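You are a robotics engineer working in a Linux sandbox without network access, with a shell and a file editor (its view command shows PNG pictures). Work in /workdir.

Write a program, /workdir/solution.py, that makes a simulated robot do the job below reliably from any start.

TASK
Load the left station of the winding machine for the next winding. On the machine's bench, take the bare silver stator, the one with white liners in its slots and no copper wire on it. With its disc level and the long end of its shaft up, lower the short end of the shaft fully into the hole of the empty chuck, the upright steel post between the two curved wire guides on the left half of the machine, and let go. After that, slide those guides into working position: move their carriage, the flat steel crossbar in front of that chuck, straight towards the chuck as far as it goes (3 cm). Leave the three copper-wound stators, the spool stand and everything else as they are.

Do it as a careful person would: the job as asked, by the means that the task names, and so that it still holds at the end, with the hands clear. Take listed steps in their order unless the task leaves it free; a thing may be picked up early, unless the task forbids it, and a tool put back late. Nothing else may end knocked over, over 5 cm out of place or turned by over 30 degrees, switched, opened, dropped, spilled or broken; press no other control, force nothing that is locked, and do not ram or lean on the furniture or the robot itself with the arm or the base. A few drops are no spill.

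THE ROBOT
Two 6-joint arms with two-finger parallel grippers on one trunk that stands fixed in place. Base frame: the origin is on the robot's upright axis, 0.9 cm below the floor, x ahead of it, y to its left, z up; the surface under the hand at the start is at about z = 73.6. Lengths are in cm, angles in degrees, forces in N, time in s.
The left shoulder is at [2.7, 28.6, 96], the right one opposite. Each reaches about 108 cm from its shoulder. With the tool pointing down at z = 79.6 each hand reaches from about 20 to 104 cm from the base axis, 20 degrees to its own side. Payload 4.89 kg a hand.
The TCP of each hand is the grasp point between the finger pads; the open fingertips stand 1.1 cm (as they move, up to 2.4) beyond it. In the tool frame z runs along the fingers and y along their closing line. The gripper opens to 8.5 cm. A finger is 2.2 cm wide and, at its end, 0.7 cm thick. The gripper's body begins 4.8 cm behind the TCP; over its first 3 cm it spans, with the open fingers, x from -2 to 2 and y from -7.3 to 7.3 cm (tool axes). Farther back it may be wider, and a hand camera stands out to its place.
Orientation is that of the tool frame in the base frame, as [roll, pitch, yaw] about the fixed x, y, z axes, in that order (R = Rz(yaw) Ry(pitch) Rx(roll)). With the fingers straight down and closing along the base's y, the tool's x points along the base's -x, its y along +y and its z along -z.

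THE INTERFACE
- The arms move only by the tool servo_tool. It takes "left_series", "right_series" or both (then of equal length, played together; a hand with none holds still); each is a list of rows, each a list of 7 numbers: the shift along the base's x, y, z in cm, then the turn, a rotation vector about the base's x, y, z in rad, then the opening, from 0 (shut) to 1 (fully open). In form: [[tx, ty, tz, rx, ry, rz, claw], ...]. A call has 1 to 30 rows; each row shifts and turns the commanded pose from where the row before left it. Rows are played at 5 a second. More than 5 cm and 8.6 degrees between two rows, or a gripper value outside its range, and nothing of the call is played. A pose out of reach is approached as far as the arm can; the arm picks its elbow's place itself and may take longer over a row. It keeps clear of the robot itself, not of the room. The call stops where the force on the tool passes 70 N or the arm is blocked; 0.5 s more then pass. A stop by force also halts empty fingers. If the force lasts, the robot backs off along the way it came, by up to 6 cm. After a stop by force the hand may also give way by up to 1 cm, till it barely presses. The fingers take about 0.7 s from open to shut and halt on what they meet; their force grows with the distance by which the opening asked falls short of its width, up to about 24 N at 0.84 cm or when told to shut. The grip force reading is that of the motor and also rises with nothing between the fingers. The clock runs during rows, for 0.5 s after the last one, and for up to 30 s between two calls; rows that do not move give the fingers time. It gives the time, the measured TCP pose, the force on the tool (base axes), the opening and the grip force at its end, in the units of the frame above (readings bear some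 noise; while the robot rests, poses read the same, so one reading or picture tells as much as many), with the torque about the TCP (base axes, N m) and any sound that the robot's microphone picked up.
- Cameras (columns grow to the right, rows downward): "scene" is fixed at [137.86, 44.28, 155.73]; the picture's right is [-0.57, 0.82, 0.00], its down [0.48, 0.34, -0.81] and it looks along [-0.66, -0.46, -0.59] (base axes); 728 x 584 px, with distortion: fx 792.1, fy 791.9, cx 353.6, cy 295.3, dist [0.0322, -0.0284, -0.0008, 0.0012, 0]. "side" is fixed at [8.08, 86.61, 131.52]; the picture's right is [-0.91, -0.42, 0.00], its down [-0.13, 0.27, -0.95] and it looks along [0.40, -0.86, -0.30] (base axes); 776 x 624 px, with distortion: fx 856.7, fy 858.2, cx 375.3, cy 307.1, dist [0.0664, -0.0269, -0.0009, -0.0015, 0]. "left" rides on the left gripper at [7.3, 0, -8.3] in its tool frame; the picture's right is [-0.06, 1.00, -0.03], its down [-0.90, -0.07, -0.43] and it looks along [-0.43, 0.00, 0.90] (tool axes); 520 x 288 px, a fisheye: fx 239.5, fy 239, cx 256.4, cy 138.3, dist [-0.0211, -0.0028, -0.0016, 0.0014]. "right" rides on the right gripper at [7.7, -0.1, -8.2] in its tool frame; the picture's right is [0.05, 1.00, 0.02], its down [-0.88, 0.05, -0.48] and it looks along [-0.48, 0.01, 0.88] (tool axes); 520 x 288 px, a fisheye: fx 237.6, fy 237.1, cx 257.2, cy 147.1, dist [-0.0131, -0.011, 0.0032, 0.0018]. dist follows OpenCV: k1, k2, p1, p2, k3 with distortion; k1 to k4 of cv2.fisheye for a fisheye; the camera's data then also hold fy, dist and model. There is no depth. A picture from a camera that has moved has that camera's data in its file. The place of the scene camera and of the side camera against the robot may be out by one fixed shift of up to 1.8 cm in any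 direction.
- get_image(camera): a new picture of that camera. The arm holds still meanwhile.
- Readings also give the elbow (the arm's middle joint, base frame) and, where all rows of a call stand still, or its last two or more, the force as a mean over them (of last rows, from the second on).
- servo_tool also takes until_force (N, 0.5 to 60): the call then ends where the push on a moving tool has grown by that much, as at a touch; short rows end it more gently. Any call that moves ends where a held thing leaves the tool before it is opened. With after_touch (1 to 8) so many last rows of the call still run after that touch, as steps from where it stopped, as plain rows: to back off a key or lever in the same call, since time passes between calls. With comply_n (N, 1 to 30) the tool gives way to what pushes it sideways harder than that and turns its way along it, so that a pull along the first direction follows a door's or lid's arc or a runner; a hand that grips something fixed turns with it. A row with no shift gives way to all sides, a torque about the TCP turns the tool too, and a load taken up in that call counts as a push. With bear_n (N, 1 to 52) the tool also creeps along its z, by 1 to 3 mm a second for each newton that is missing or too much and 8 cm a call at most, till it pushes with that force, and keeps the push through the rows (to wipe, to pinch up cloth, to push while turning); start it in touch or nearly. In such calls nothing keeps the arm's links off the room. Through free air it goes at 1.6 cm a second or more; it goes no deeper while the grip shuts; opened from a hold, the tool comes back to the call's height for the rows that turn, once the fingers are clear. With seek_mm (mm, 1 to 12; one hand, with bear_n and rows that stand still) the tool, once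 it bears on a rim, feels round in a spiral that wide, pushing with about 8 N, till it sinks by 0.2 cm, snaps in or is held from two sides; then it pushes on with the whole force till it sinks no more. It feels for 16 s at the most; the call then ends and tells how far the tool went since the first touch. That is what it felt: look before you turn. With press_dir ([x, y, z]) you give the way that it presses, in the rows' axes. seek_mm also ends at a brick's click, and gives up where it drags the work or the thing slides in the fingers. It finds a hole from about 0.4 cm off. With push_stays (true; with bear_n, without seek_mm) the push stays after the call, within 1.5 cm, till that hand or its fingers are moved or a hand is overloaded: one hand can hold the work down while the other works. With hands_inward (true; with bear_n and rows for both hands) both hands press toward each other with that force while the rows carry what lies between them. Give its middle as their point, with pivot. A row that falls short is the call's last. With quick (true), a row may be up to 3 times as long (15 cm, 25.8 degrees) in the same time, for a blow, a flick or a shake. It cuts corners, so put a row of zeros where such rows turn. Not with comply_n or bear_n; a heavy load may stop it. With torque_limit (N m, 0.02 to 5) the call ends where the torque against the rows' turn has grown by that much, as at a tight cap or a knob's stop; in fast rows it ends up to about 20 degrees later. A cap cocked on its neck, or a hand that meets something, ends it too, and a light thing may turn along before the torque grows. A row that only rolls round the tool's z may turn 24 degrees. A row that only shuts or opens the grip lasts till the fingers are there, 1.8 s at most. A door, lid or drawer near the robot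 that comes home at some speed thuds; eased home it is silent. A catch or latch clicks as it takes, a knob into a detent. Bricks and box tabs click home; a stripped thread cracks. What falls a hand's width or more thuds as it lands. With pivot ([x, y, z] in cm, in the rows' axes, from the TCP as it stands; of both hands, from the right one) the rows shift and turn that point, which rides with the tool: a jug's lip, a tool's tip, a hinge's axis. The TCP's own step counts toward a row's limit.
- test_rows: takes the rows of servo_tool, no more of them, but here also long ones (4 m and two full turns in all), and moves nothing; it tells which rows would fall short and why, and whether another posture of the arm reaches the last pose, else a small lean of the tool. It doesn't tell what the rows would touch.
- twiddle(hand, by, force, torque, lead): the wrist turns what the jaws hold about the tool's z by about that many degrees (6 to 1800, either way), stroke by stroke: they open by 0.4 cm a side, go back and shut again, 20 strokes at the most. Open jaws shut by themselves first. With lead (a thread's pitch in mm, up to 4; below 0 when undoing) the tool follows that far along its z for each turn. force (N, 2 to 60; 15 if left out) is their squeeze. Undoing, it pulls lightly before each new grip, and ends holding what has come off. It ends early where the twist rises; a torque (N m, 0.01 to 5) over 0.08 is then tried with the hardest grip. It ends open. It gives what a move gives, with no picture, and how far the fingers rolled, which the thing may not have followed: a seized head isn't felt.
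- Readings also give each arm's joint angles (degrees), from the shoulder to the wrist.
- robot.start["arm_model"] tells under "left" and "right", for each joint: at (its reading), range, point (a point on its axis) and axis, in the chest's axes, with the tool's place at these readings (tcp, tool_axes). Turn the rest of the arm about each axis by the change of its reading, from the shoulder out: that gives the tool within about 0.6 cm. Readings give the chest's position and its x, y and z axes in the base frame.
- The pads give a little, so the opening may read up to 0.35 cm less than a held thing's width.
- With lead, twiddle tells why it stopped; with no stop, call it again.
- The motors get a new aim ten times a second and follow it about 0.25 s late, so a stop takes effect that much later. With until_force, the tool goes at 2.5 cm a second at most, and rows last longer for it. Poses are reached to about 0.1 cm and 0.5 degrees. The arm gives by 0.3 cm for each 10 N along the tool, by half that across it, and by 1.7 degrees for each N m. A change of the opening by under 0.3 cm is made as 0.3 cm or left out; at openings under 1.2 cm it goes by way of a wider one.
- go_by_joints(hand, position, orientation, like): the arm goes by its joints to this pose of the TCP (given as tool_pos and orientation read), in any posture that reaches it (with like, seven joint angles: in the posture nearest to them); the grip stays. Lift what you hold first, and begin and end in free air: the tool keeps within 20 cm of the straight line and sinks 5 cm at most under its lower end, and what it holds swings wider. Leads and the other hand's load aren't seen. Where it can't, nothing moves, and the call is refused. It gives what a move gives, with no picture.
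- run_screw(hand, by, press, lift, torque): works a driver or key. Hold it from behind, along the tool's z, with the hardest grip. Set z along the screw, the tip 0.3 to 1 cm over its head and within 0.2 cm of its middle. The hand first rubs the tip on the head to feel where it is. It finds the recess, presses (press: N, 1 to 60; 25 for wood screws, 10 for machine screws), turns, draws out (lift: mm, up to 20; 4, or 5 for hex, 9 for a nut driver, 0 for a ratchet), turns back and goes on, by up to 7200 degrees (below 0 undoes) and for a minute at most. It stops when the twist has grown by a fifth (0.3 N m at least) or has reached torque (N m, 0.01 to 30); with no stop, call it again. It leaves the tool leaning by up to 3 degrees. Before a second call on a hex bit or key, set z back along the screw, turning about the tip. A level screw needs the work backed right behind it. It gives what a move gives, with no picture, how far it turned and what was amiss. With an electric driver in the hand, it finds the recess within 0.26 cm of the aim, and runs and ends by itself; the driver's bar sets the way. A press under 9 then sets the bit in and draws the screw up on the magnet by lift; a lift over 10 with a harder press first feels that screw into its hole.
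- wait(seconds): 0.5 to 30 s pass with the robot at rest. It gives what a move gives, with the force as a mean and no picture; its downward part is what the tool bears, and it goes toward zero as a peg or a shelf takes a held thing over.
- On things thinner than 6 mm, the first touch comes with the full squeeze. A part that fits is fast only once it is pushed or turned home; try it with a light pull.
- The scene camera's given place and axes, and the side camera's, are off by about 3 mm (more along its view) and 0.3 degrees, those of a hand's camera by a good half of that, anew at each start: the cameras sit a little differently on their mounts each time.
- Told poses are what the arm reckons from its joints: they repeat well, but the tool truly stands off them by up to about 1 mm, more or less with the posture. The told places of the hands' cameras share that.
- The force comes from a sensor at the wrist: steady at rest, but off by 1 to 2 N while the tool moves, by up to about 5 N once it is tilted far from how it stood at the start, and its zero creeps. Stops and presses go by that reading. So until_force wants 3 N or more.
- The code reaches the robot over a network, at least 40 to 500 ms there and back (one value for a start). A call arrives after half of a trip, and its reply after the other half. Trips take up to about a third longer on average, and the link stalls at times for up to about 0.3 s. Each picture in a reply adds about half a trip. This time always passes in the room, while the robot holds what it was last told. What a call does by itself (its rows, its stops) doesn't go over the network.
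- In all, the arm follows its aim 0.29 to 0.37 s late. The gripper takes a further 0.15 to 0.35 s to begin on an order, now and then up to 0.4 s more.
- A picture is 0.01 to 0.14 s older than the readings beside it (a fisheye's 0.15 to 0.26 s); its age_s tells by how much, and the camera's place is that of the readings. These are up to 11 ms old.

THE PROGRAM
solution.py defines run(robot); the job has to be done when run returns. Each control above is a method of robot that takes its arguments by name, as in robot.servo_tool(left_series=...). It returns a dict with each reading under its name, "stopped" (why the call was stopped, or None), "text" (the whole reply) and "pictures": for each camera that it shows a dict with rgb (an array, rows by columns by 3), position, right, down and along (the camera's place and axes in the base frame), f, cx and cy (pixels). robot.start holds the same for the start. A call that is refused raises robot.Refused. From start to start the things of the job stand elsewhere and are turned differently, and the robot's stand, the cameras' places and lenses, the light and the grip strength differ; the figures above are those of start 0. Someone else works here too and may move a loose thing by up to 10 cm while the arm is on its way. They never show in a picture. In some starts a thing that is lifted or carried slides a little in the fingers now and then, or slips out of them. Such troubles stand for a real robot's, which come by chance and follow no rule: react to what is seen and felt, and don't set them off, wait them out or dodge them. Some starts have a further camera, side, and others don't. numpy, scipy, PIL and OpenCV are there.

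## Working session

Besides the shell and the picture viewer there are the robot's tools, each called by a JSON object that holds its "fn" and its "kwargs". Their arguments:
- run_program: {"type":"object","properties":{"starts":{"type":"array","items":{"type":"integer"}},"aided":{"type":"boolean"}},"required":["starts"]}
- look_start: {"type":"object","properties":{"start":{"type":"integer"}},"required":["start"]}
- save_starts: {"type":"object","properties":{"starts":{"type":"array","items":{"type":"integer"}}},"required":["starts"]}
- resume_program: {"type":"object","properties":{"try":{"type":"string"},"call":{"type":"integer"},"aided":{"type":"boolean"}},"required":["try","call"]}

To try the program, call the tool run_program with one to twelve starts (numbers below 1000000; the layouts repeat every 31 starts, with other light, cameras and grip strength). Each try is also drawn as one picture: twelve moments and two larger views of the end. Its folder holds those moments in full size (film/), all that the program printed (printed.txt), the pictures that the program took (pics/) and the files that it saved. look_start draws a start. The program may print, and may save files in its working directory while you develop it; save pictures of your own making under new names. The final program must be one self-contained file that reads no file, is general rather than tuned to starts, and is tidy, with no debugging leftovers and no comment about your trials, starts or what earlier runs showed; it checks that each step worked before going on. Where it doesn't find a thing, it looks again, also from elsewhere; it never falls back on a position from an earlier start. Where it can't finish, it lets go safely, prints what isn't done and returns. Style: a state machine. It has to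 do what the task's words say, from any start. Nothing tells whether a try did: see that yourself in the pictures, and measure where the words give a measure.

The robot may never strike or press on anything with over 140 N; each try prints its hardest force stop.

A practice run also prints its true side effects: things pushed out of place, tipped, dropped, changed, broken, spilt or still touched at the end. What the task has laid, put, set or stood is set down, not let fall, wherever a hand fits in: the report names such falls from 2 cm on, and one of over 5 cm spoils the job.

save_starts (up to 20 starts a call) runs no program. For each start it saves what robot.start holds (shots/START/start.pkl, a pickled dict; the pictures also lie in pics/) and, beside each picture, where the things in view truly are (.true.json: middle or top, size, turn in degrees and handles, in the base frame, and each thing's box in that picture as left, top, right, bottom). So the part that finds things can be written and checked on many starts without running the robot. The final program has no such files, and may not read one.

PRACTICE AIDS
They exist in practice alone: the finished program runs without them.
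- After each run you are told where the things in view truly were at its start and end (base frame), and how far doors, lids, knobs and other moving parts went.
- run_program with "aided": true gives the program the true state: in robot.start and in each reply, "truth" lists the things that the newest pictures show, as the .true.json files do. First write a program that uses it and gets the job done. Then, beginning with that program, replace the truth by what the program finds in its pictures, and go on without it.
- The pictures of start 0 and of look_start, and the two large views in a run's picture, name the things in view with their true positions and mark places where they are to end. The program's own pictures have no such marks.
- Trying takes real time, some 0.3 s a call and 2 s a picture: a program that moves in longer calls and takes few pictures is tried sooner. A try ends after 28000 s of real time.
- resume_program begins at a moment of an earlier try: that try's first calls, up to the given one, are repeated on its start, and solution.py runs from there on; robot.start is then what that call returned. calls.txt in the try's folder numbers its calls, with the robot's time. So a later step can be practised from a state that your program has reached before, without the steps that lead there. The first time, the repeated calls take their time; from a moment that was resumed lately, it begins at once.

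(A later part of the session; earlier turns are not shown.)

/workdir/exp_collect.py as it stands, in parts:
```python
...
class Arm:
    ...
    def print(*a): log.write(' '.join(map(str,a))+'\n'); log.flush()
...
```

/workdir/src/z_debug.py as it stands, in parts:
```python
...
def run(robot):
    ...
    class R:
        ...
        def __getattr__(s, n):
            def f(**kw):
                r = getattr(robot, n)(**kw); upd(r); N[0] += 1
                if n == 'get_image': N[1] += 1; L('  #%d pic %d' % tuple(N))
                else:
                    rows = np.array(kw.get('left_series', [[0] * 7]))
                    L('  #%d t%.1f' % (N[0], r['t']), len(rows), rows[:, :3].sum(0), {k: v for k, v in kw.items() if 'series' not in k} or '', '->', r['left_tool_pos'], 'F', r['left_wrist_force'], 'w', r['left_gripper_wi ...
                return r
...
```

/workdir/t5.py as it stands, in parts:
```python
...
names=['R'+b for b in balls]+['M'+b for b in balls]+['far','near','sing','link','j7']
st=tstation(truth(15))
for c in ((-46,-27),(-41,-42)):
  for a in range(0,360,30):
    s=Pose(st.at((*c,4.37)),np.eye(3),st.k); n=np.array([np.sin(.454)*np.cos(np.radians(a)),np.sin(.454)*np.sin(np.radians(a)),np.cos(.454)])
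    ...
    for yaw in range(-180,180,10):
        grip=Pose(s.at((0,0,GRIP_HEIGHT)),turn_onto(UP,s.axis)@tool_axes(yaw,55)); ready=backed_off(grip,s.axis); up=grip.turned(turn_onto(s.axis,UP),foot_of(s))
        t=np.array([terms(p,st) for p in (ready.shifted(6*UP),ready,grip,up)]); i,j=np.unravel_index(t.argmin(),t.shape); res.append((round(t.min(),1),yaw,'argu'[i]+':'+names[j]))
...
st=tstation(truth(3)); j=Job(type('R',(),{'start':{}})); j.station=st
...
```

```bash
cd /workdir && grep -v "pic " runs/006_start0/log.txt | sed -n '8,200p' | cut -c1-220
```

```text
STATE locate_station
  #7 t18.9 3 [-0.05 -0.03 -0.02]  -> [63.97, 21.95, 116.02] F [0.0, 0.6, -0.4] w 8.53  {"left joints allow a turn about the tool's z of": [150.0, -190.0]}
  #9 t23.0 12 [  4.03 -17.95  -0.02]  -> [68.03, 3.97, 116.03] F [-0.1, 0.6, 0.8] w 8.53  {"left joints allow a turn about the tool's z of": [190.0, -150.0]}
= station [89.7  -9.9  73.22] -4.5 1.004 [89.8, -9.7, 78.1]
STATE locate_bore
  #11 t30.8 12 [  2.43  -2.3  -12.69]  -> [70.47, 1.7, 103.34] F [-1.0, -0.1, 0.0] w 8.53  {"left joints allow a turn about the tool's z of": [160.0, -180.0]}
  #12 t34.8 15 [ 19.56  -7.58 -12.21]  -> [90.06, -5.83, 91.08] F [-0.9, 0.7, -0.4] w 8.53  {"left joints allow a turn about the tool's z of": [160.0, -180.0]}
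  #14 t37.2 4 [-1.19 -3.51  0.05]  -> [88.88, -9.33, 91.19] F [-1.3, 1.2, -1.0] w 8.53  {"left joints allow a turn about the tool's z of": [160.0, -180.0]}
  #16 t39.8 4 [-2.81 -2.33 -0.06]  -> [86.01, -11.68, 91.12] F [-1.4, 0.5, -0.5] w 8.53  {"left joints allow a turn about the tool's z of": [160.0, -180.0]}
  #18 t45.7 21 [-15.55  13.35  12.22]  -> [70.47, 1.71, 103.34] F [-0.8, 0.5, 0.2] w 8.53  {"left joints allow a turn about the tool's z of": [160.0, -180.0]}
= bore [89.94 -9.95 80.48] [ 0.24 -0.05  0.12] tilt 35
STATE locate_stator
  #19 t50.7 20 [-29.42 -15.52   2.68]  -> [41.14, -13.9, 106.0] F [0.8, 0.4, 0.7] w 8.53  {"left joints allow a turn about the tool's z of": [200.0, -140.0]}
= locate_stator foot [-40.47 -11.97  -0.02] lean 0.3 k 1.004 inhand [-11.99  -2.79  21.27] 10.2 yaw -15 tobore [-41.69  -8.77  -7.28] err [-0.16 -0.1  -0.37]
STATE measure_stator
  #21 t55.3 8 [ 7.02  0.38 -8.88]  -> [48.07, -13.51, 97.19] F [0.9, 0.7, 0.7] w 8.53  {"left joints allow a turn about the tool's z of": [200.0, -150.0]}
  #23 t58.7 8 [-2.41 -9.69 -0.07]  -> [45.7, -23.14, 97.12] F [0.6, 0.5, 0.3] w 8.53  {"left joints allow a turn about the tool's z of": [200.0, -140.0]}
  #25 t61.4 5 [1.21 4.78 0.  ]  -> [46.91, -18.37, 97.07] F [0.8, 0.4, 0.5] w 8.53  {"left joints allow a turn about the tool's z of": [200.0, -140.0]}
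= measure_stator foot [-40.44 -11.92   0.03] lean 0.2 k 1.004 inhand [-3.81  0.02 13.61] 9.8 yaw -14 tobore [-41.66  -8.72  -7.23] err [-0.11 -0.06 -0.31]
STATE reach_for_shaft
  #27 t67.0 18 [-1.46  3.85 -1.07]  -> [45.43, -14.48, 96.03] F [-0.7, 0.2, -0.4] w 8.53  {"left joints allow a turn about the tool's z of": [160.0, -180.0]}
  #28 t69.8 9 [ 0.02 -0.04 -6.03]  -> [45.47, -14.57, 90.0] F [-0.9, 0.5, 0.1] w 8.53  {"left joints allow a turn about the tool's z of": [160.0, -180.0]}
= stator_stayed foot [-40.3  -12.06   0.15] lean 0.2 k 1.004 inhand [-0.24  0.04  8.6 ] 35.5 yaw -55 tobore [-41.53  -8.86  -7.11] err [ 0.03 -0.22 -0.2 ]
  #30 t75.8 16 [ 2.97 -4.24 -6.87] {'until_force': 6} -> [48.39, -18.85, 83.14] F [-0.9, 0.7, -0.2] w 8.53  {"left joints allow a turn about the tool's z of": [160.0, -180.0]}
= stator_stayed foot [-40.28 -12.05   0.19] lean 0.2 k 1.004 inhand [-0.03  0.07 -0.01] 34.8 yaw -55 tobore [-41.5   -8.86  -7.07] err [ 0.05 -0.22 -0.16]
  #32 t78.2 3 [0.07 0.02 0.03] {'until_force': 6} -> [48.47, -18.76, 83.17] F [-0.8, 1.3, -0.2] w 8.53  {"left joints allow a turn about the tool's z of": [160.0, -180.0]}
STATE grip_shaft
  #33 t81.8 9 [0. 0. 0.]  -> [48.51, -18.76, 83.17] F [-0.4, 1.3, -0.2] w 1.33  {"left joints allow a turn about the tool's z of": [160.0, -180.0]}
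= check_hold foot [-40.27 -12.04   0.19] lean 0.2 k 1.004 inhand [-0.02 -0.07  0.02] 35.2 yaw -55 tobore [-41.49  -8.85  -7.08] err [ 0.06 -0.22 -0.16]
STATE lift_stator
  #35 t84.1 3 [-0.02  0.01 -0.  ]  -> [48.5, -18.76, 83.17] F [0.0, 0.6, -0.1] w 1.33  {"left joints allow a turn about the tool's z of": [160.0, -180.0]}
= check_hold foot [-40.26 -12.04   0.19] lean 0.1 k 1.004 inhand [-0.02 -0.06  0.02] 35.2 yaw -55 tobore [-41.49  -8.85  -7.07] err [ 0.16 -0.21 -0.16]
  #37 t87.4 8 [-0.02  0.01  2.5 ]  -> [48.48, -18.8, 85.62] F [-1.1, 0.3, -15.7] w 1.33  {"left joints allow a turn about the tool's z of": [160.0, -180.0]}
= check_hold foot [-40.27 -12.07   2.64] lean 0.1 k 1.004 inhand [-0.02 -0.04  0.01] 35.2 yaw -55 tobore [-41.5   -8.88  -4.61] err [ 0.16 -0.24 -0.2 ]
STATE carry_stator
  #39 t91.3 11 [-2.77  0.25  0.04]  -> [45.71, -18.53, 85.68] F [-0.8, 0.5, -15.3] w 1.33  {"left joints allow a turn about the tool's z of": [180.0, -160.0]}
= check_hold foot [-42.97 -12.04   2.69] lean 0.1 k 1.004 inhand [-0.04 -0.05  0.03] 35.3 yaw -34 tobore [-44.2   -8.64  -4.57] err [ 0.23 -0.2  -0.15]
  #41 t95.5 12 [ 0.93 12.06 -0.01]  -> [46.59, -6.47, 85.67] F [-1.4, 0.0, -15.2] w 1.33  {"left joints allow a turn about the tool's z of": [170.0, -170.0]}
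= check_hold foot [-43.08   0.02   2.69] lean 0.0 k 1.004 inhand [-0.01 -0.05  0.  ] 35.3 yaw -34 tobore [-43.37   3.44  -4.57] err [ 0.17 -0.22 -0.15]
  #43 t99.9 13 [10.79  8.21  2.82]  -> [57.42, 1.77, 88.58] F [-0.6, 0.2, -15.9] w 1.33  {"left joints allow a turn about the tool's z of": [160.0, -180.0]}
= check_hold foot [-32.94   9.     5.54] lean 0.1 k 1.004 inhand [-0.01 -0.07  0.06] 35.3 yaw -34 tobore [-32.52  11.64  -1.7 ] err [ 0.22 -0.21 -0.18]
  #45 t103.9 11 [10.96 -0.86  0.96]  -> [68.32, 0.9, 89.45] F [-1.1, 1.3, -16.4] w 1.33  {"left joints allow a turn about the tool's z of": [160.0, -180.0]}
= check_hold foot [-22.06   9.02   6.47] lean 0.1 k 1.004 inhand [-0.02 -0.06 -0.01] 35.2 yaw -34 tobore [-21.62  10.81  -0.77] err [ 0.21 -0.15 -0.15]
  #47 t107.4 9 [ 7.08 -0.56  5.05]  -> [75.47, 0.3, 94.54] F [-0.7, 0.5, -16.1] w 1.33  {"left joints allow a turn about the tool's z of": [160.0, -180.0]}
= check_hold foot [-14.91   8.97  11.54] lean 0.1 k 1.004 inhand [-0.05 -0.05  0.02] 35.3 yaw -34 tobore [-14.47  10.2    4.32] err [ 0.18 -0.16 -0.17]
  #49 t111.6 12 [ 9.36 -7.74 -0.04]  -> [84.89, -7.44, 94.46] F [-1.4, 0.5, -15.9] w 1.33  {"left joints allow a turn about the tool's z of": [160.0, -180.0]}
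= check_hold foot [-4.98  2.   11.46] lean 0.1 k 1.004 inhand [-0.04 -0.07 -0.  ] 35.3 yaw -34 tobore [-5.07  2.45  4.25] err [ 0.18 -0.21 -0.14]
  #51 t116.6 12 [ 5.06 -2.44 -2.25]  -> [89.86, -9.93, 92.28] F [-1.2, 1.6, -15.2] w 1.33  {"left joints allow a turn about the tool's z of": [160.0, -180.0]}
= check_hold foot [ 0.15 -0.08  9.26] lean 0.1 k 1.004 inhand [-0.03 -0.07  0.03] 35.3 yaw -34 tobore [-0.09 -0.04  2.03] err [ 0.15 -0.2  -0.15]
STATE insert_shaft
  #53 t119.7 7 [ 0.08  0.05 -1.33]  -> [89.96, -9.87, 90.99] F [-1.3, 0.8, -15.6] w 1.33  {"left joints allow a turn about the tool's z of": [160.0, -180.0]}
= check_hold foot [0.22 0.01 8.  ] lean 0.1 k 1.004 inhand [-0.01 -0.06 -0.02] 35.3 yaw -34 tobore [-0.03  0.05  0.77] err [ 0.12 -0.11 -0.21]
  #55 t122.0 3 [ 0.01 -0.04 -0.07]  -> [90.02, -9.85, 90.93] F [-1.1, 0.7, -15.4] w 1.33  {"left joints allow a turn about the tool's z of": [160.0, -180.0]}
= check_hold foot [ 0.32 -0.02  7.94] lean 0.4 k 1.004 inhand [-0.   -0.05 -0.02] 35.3 yaw -35 tobore [0.07 0.01 0.71] err [ 0.19 -0.11 -0.18]
  #57 t124.3 3 [-0.04 -0.07 -0.01]  -> [89.91, -9.96, 90.86] F [-0.7, 1.1, -16.0] w 1.33  {"left joints allow a turn about the tool's z of": [160.0, -180.0]}
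= check_hold foot [ 0.19 -0.08  7.88] lean 0.1 k 1.004 inhand [-0.03 -0.04 -0.01] 35.3 yaw -35 tobore [-0.06 -0.04  0.65] err [ 0.19 -0.2  -0.14]
  #59 t126.7 3 [0.04 0.05 0.05]  -> [89.96, -9.94, 90.9] F [-1.0, 1.4, -16.2] w 1.33  {"left joints allow a turn about the tool's z of": [160.0, -180.0]}
= check_hold foot [ 0.23 -0.06  7.92] lean 0.1 k 1.004 inhand [-0.03 -0.04 -0.01] 35.3 yaw -35 tobore [-0.01 -0.02  0.69] err [ 0.14 -0.18 -0.2 ]
  #61 t132.1 24 [ 0.    0.   -4.39] {'until_force': 5} -> [89.92, -9.89, 87.68] F [-0.5, 1.1, -12.3] w 1.33 stopped in row 19 (left hand): the force on the tool changed by as much as was asked; the commanded pose now lie
= check_hold foot [ 0.16 -0.01  4.71] lean 0.3 k 1.004 inhand [-0.03 -0.05 -0.02] 35.6 yaw -34 tobore [-0.08  0.03 -2.53] err [ 0.19 -0.14 -0.11]
= check_hold foot [ 0.16 -0.01  4.71] lean 0.3 k 1.004 inhand [-0.03 -0.05 -0.01] 35.6 yaw -34 tobore [-0.08  0.03 -2.53] err [ 0.19 -0.14 -0.12]
  #64 t135.8 8 [ 0.  0. -1.] {'until_force': 10} -> [89.91, -9.86, 87.67] F [-1.9, -0.5, -9.3] w 1.33 stopped in row 5 (left hand): the force on the tool changed by as much as was asked; the commanded pose now lies on th
STATE release_stator
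  #65 t140.2 6 [0. 0. 0.]  -> [89.9, -9.87, 87.62] F [-1.3, 0.1, -0.5] w 8.53  {"left joints allow a turn about the tool's z of": [160.0, -180.0]}
  #66 t143.7 12 [-4.1   2.85  7.05]  -> [85.92, -7.03, 94.66] F [-1.1, 1.0, -0.5] w 8.53  {"left joints allow a turn about the tool's z of": [160.0, -180.0]}
= release_stator foot [ 0.24 -0.02  4.69] lean 0.2 k 1.004 inhand [-0.03 -0.1   8.57] 35.2 yaw -35 tobore [ 0.    0.01 -2.56] err [ 0.15 -0.13 -0.14]
STATE check_carriage
  #68 t146.9 7 [-7.84  3.07  3.66]  -> [78.01, -3.93, 98.3] F [-1.0, 1.0, -0.3] w 8.53  {"left joints allow a turn about the tool's z of": [160.0, -180.0]}
= travel 0.10 0.0
STATE place_fingertips
  #70 t150.2 3 [0. 0. 0.]  -> [78.01, -3.9, 98.31] F [-0.7, 0.8, -0.1] w 0.0  {"left joints allow a turn about the tool's z of": [160.0, -180.0]}
  #71 t155.0 19 [-2.06 -0.7  -4.81]  -> [76.04, -4.7, 93.46] F [-0.7, 0.7, -0.2] w 0.0  {"left joints allow a turn about the tool's z of": [100.0, -240.0]}
  #72 t163.3 19 [ -0.09   0.1  -16.03] {'until_force': 8} -> [75.88, -4.57, 77.45] F [-0.7, 0.7, -0.2] w 0.0  {"left joints allow a turn about the tool's z of": [100.0, -240.0]}
  #73 t166.0 18 [ 0.  0. -3.] {'until_force': 4} -> [75.88, -4.58, 76.29] F [-1.2, 0.4, 0.4] w 0.0 stopped in row 9 (left hand): the force on the tool changed by as much as was asked; the commanded pose now lies on the r
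  #74 t167.8 4 [0.  0.  0.6]  -> [75.87, -4.57, 76.9] F [-0.6, 1.0, -0.4] w 0.0  {"left joints allow a turn about the tool's z of": [100.0, -240.0]}
STATE push_carriage
  #75 t169.9 15 [ 2.49 -0.19  0.  ] {'until_force': 4} -> [76.48, -4.6, 76.93] F [-0.8, 0.9, -0.5] w 0.0 stopped in row 6 (left hand): the force on the tool changed by as much as was asked; the commanded pose now lies on
  #76 t171.3 2 [ 0.25 -0.02  0.  ]  -> [76.49, -4.61, 76.94] F [-7.5, 1.4, 2.5] w 0.0  {"left joints allow a turn about the tool's z of": [100.0, -240.0]}
  #77 t172.7 2 [ 0.25 -0.02  0.  ]  -> [76.5, -4.61, 76.94] F [-16.3, 4.2, 4.3] w 0.0  {"left joints allow a turn about the tool's z of": [100.0, -240.0]}
  #78 t174.1 2 [ 0.25 -0.02  0.  ]  -> [76.51, -4.61, 76.95] F [-20.7, 5.5, 5.2] w 0.0  {"left joints allow a turn about the tool's z of": [100.0, -240.0]}
  #79 t175.5 2 [ 0.25 -0.02  0.  ]  -> [76.65, -4.63, 76.98] F [-26.2, 7.1, 6.0] w 0.0  {"left joints allow a turn about the tool's z of": [100.0, -240.0]}
  #80 t177.0 2 [ 0.25 -0.02  0.  ]  -> [76.9, -4.66, 76.98] F [-26.4, 6.8, 7.0] w 0.0  {"left joints allow a turn about the tool's z of": [100.0, -240.0]}
  #81 t178.4 2 [ 0.25 -0.02  0.  ]  -> [77.12, -4.66, 76.96] F [-25.7, 5.1, 7.3] w 0.0  {"left joints allow a turn about the tool's z of": [100.0, -240.0]}
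  #82 t179.8 2 [ 0.25 -0.02  0.  ]  -> [77.4, -4.68, 76.98] F [-26.2, 7.2, 7.3] w 0.0  {"left joints allow a turn about the tool's z of": [100.0, -240.0]}
  #83 t181.3 2 [ 0.25 -0.02  0.  ]  -> [77.6, -4.71, 76.97] F [-26.2, 5.0, 6.4] w 0.0  {"left joints allow a turn about the tool's z of": [100.0, -240.0]}
  #84 t182.7 2 [ 0.25 -0.02  0.  ]  -> [77.84, -4.74, 76.96] F [-25.5, 6.1, 5.9] w 0.0  {"left joints allow a turn about the tool's z of": [100.0, -240.0]}
  #85 t184.1 2 [ 0.25 -0.02  0.  ]  -> [78.13, -4.75, 76.96] F [-26.0, 7.2, 6.3] w 0.0  {"left joints allow a turn about the tool's z of": [100.0, -240.0]}
  #86 t185.5 2 [ 0.25 -0.02  0.  ]  -> [78.35, -4.75, 76.98] F [-26.5, 5.2, 6.4] w 0.0  {"left joints allow a turn about the tool's z of": [100.0, -240.0]}
  #87 t186.9 2 [ 0.25 -0.02  0.  ]  -> [78.57, -4.79, 76.95] F [-25.8, 5.5, 6.3] w 0.0  {"left joints allow a turn about the tool's z of": [100.0, -240.0]}
  #88 t188.3 2 [ 0.25 -0.02  0.  ]  -> [78.85, -4.82, 76.96] F [-26.3, 7.3, 7.1] w 0.0  {"left joints allow a turn about the tool's z of": [100.0, -240.0]}
  #89 t189.7 2 [ 0.25 -0.02  0.  ]  -> [79.07, -4.84, 76.97] F [-26.2, 5.9, 7.1] w 0.0  {"left joints allow a turn about the tool's z of": [100.0, -240.0]}
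  #90 t191.1 2 [ 0.25 -0.02  0.  ]  -> [79.31, -4.85, 76.97] F [-26.1, 5.5, 5.9] w 0.0  {"left joints allow a turn about the tool's z of": [100.0, -240.0]}
  #91 t192.5 2 [ 0.25 -0.02  0.  ]  -> [79.38, -4.86, 76.97] F [-30.8, 7.4, 6.6] w 0.0  {"left joints allow a turn about the tool's z of": [100.0, -240.0]}
  #92 t193.9 2 [ 0.25 -0.02  0.  ]  -> [79.39, -4.86, 76.98] F [-38.8, 11.5, 8.4] w 0.0  {"left joints allow a turn about the tool's z of": [100.0, -240.0]}
  #93 t195.4 2 [ 0.25 -0.02  0.  ]  -> [79.4, -4.87, 76.99] F [-45.0, 12.3, 9.5] w 0.0  {"left joints allow a turn about the tool's z of": [100.0, -240.0]}
  #94 t197.4 5 [-3.45  0.27  0.44]  -> [77.33, -4.68, 77.32] F [-0.5, 1.2, 0.0] w 0.0  {"left joints allow a turn about the tool's z of": [100.0, -240.0]}
  #95 t199.2 4 [-1.38  0.08  0.11]  -> [75.99, -4.59, 77.47] F [0.0, 0.5, -0.7] w 0.0  {"left joints allow a turn about the tool's z of": [100.0, -240.0]}
  #96 t203.2 15 [-0.04 -0.01 16.03]  -> [75.98, -4.61, 93.49] F [-0.4, 0.9, 0.0] w 0.0  {"left joints allow a turn about the tool's z of": [100.0, -240.0]}
  #97 t209.4 26 [-5.52  6.28  9.85]  -> [70.52, 1.71, 103.35] F [-0.9, 1.2, -0.8] w 0.0  {"left joints allow a turn about the tool's z of": [160.0, -180.0]}
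  #98 t212.0 3 [0. 0. 0.]  -> [70.52, 1.71, 103.34] F [-1.0, 1.3, -0.9] w 8.53  {"left joints allow a turn about the tool's z of": [160.0, -180.0]}
  #99 t214.7 8 [ 7.56 -5.67 -5.02]  -> [78.04, -3.94, 98.29] F [-0.4, 1.6, 0.2] w 8.53  {"left joints allow a turn about the tool's z of": [170.0, -180.0]}
= travel 3.01 2.87
STATE finish
  #101 t217.9 8 [-7.58  5.61  5.05]  -> [70.45, 1.59, 103.38] F [-1.0, 1.0, -0.4] w 8.53  {"left joints allow a turn about the tool's z of": [160.0, -180.0]}
```

View /workdir/runs/006_start0/film.png

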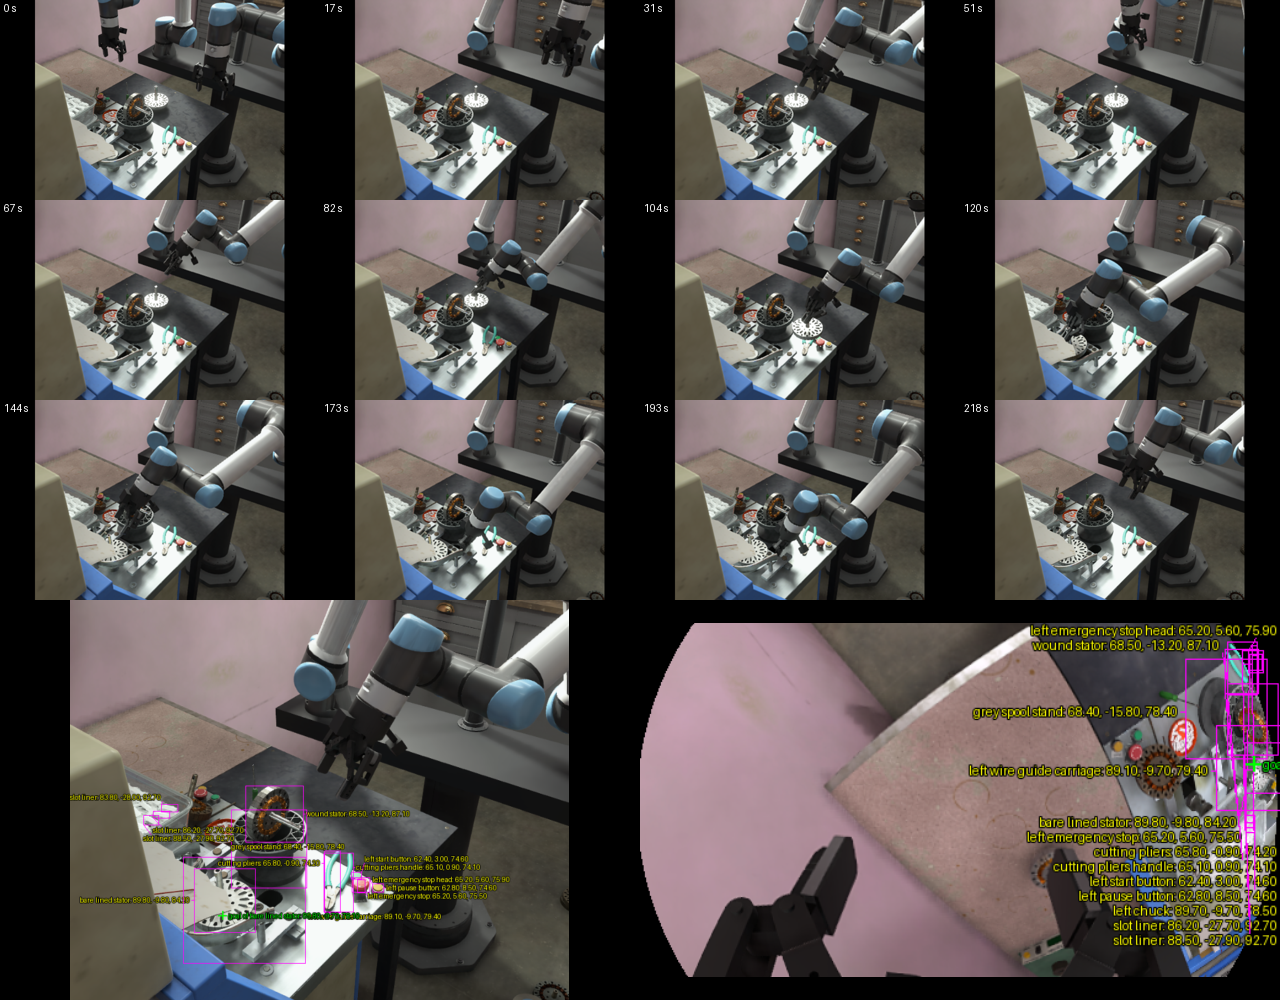

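```bash
cd /workdir && sed -i "s/and 'mean' not in k}/and 'mean' not in k and 'allow' not in k}/; s/r\['stopped'\] or ''/(r['stopped'] or '')[:130]/" src/z_debug.py && cat > summ.py <<'E'
import sys,glob,re
AB=dict(make_room='mr',locate_station='St',locate_bore='Bo',locate_stator='loc',measure_stator='mea',reach_for_shaft='rea',grip_shaft='gr',lift_stator='li',carry_stator='ca',insert_shaft='ins',release_stator='rel',check_carriage='cc',place_fingertips='pf',push_carriage='pu',finish='fin')
for d in sorted(glob.glob(f'runs/{sys.argv[1]}_*'),key=lambda d:int(d.split('start')[1])):
    L=open(d+'/log.txt').read().splitlines(); seq=[]; st=None; lean=[]; push=[]; trav=[]; rel=''; seeks=0; slide=[]; tilt=''
    for l in L:
        if l.startswith('STATE'): st=l.split()[1]; seq.append(AB.get(st,st.upper()))
        if l.startswith('EXC') and 'check_hold' not in l: seq.append('!'+l[l.index('(')+2:][:110]+'!')
        if l.startswith('= measure'): lean.append(re.search(r'lean (\S+)',l)[1])
        if l.startswith('= travel'): trav.append(l.split()[2])
        if l.startswith('= bore'): tilt=l.split()[-1]
        if l.startswith('= release'): rel=re.search(r'tobore (\[.*?\])',l)[1]
        if l.startswith('= check_hold'): slide.append(sum(float(x)**2 for x in re.search(r'inhand \[(.*?)\]',l)[1].split())**.5)
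        if 'seek_mm' in l: seeks+=1
        if st=='push_carriage' and ' F [' in l: push.append(-float(re.search(r' F \[(.*?),',l)[1]))
    s=' '.join(seq).replace('mr St Bo loc mea','^').replace('rea gr li ca ins rel','LOAD').replace('cc pf pu fin','$')
    print(d[9:],s,'| tilt',tilt,'lean',*lean,'seat',rel,'seeks',seeks,'slide %.2f'%max(slide+[0]),'push',push[7:8],max(push+[0]),'travel',*trav)
E
python summ.py 006
sed -i 's/for c in ((-46,-27),(-41,-42)):/for c in ((-50,-46),(-41,-46)):/; s/st=tstation(truth(15))/st=tstation(truth(10))/; s/tool_axes(yaw,55)/tool_axes(yaw,35)/; s/range(0,360,30)/range(0,360,45)/; s/\[:5\]/[:3]/; /truth(3)/d; /j.gate/d' t5.py; python t5.py
```

```text
start0 ^ LOAD $ | tilt 35 lean 0.2 seat [ 0.    0.01 -2.56] seeks 0 slide 0.09 push [26.2] 45.0 travel 0.10 3.01
start7 ^ rea loc mea LOAD $ | tilt 35 lean 0.2 26.5 seat [-0.06 -0.05 -2.7 ] seeks 0 slide 0.18 push [26.5] 51.0 travel 0.04 2.97
(-50, -46) 0 -6.9@-70 g:far | -7.1@-60 g:far | -7.8@-80 g:far |
(-50, -46) 45 2.5@-80 g:Mfore | 2.4@-70 u:Rhous | 1.9@-90 g:Mfore |
(-50, -46) 90 5.2@-90 g:Mcam | 4.4@-80 u:Rhous | 2.8@-100 u:far |
(-50, -46) 135 2.8@-100 u:far | 1.5@-90 g:Rhous | -0.3@-80 g:Rhous |
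(-50, -46) 180 -2.1@-110 a:Rhous | -3.3@-100 g:Rhous | -5.0@-90 g:Rhous |
(-50, -46) 225 -9.9@-80 g:far | -10.2@-70 a:Rhous | -11.5@-90 g:far |
(-50, -46) 270 -36.6@-70 a:far | -37.0@-60 a:far | -37.8@-80 a:far |
(-50, -46) 315 -35.6@-70 a:far | -36.4@-60 a:far | -36.5@-80 a:far |
(-41, -46) 0 -21.3@-60 g:far | -21.6@-70 g:far | -22.3@-50 g:far |
(-41, -46) 45 -3.4@-70 u:far | -3.5@-60 u:far | -4.6@-80 u:far |
(-41, -46) 90 -3.4@-70 u:far | -3.5@-60 u:far | -4.6@-80 u:far |
(-41, -46) 135 -3.4@-70 u:far | -3.5@-60 u:far | -4.6@-80 u:far |
(-41, -46) 180 -3.6@-70 a:Rhous | -4.6@-80 u:far | -5.8@-60 a:Rhous |
(-41, -46) 225 -17.7@-70 g:far | -18.2@-60 g:far | -18.5@-80 g:far |
(-41, -46) 270 -45.3@-60 a:far | -45.7@-70 a:far | -46.6@-50 a:far |
(-41, -46) 315 -48.4@-60 a:far | -48.5@-70 a:far | -50.0@-50 a:far |
```

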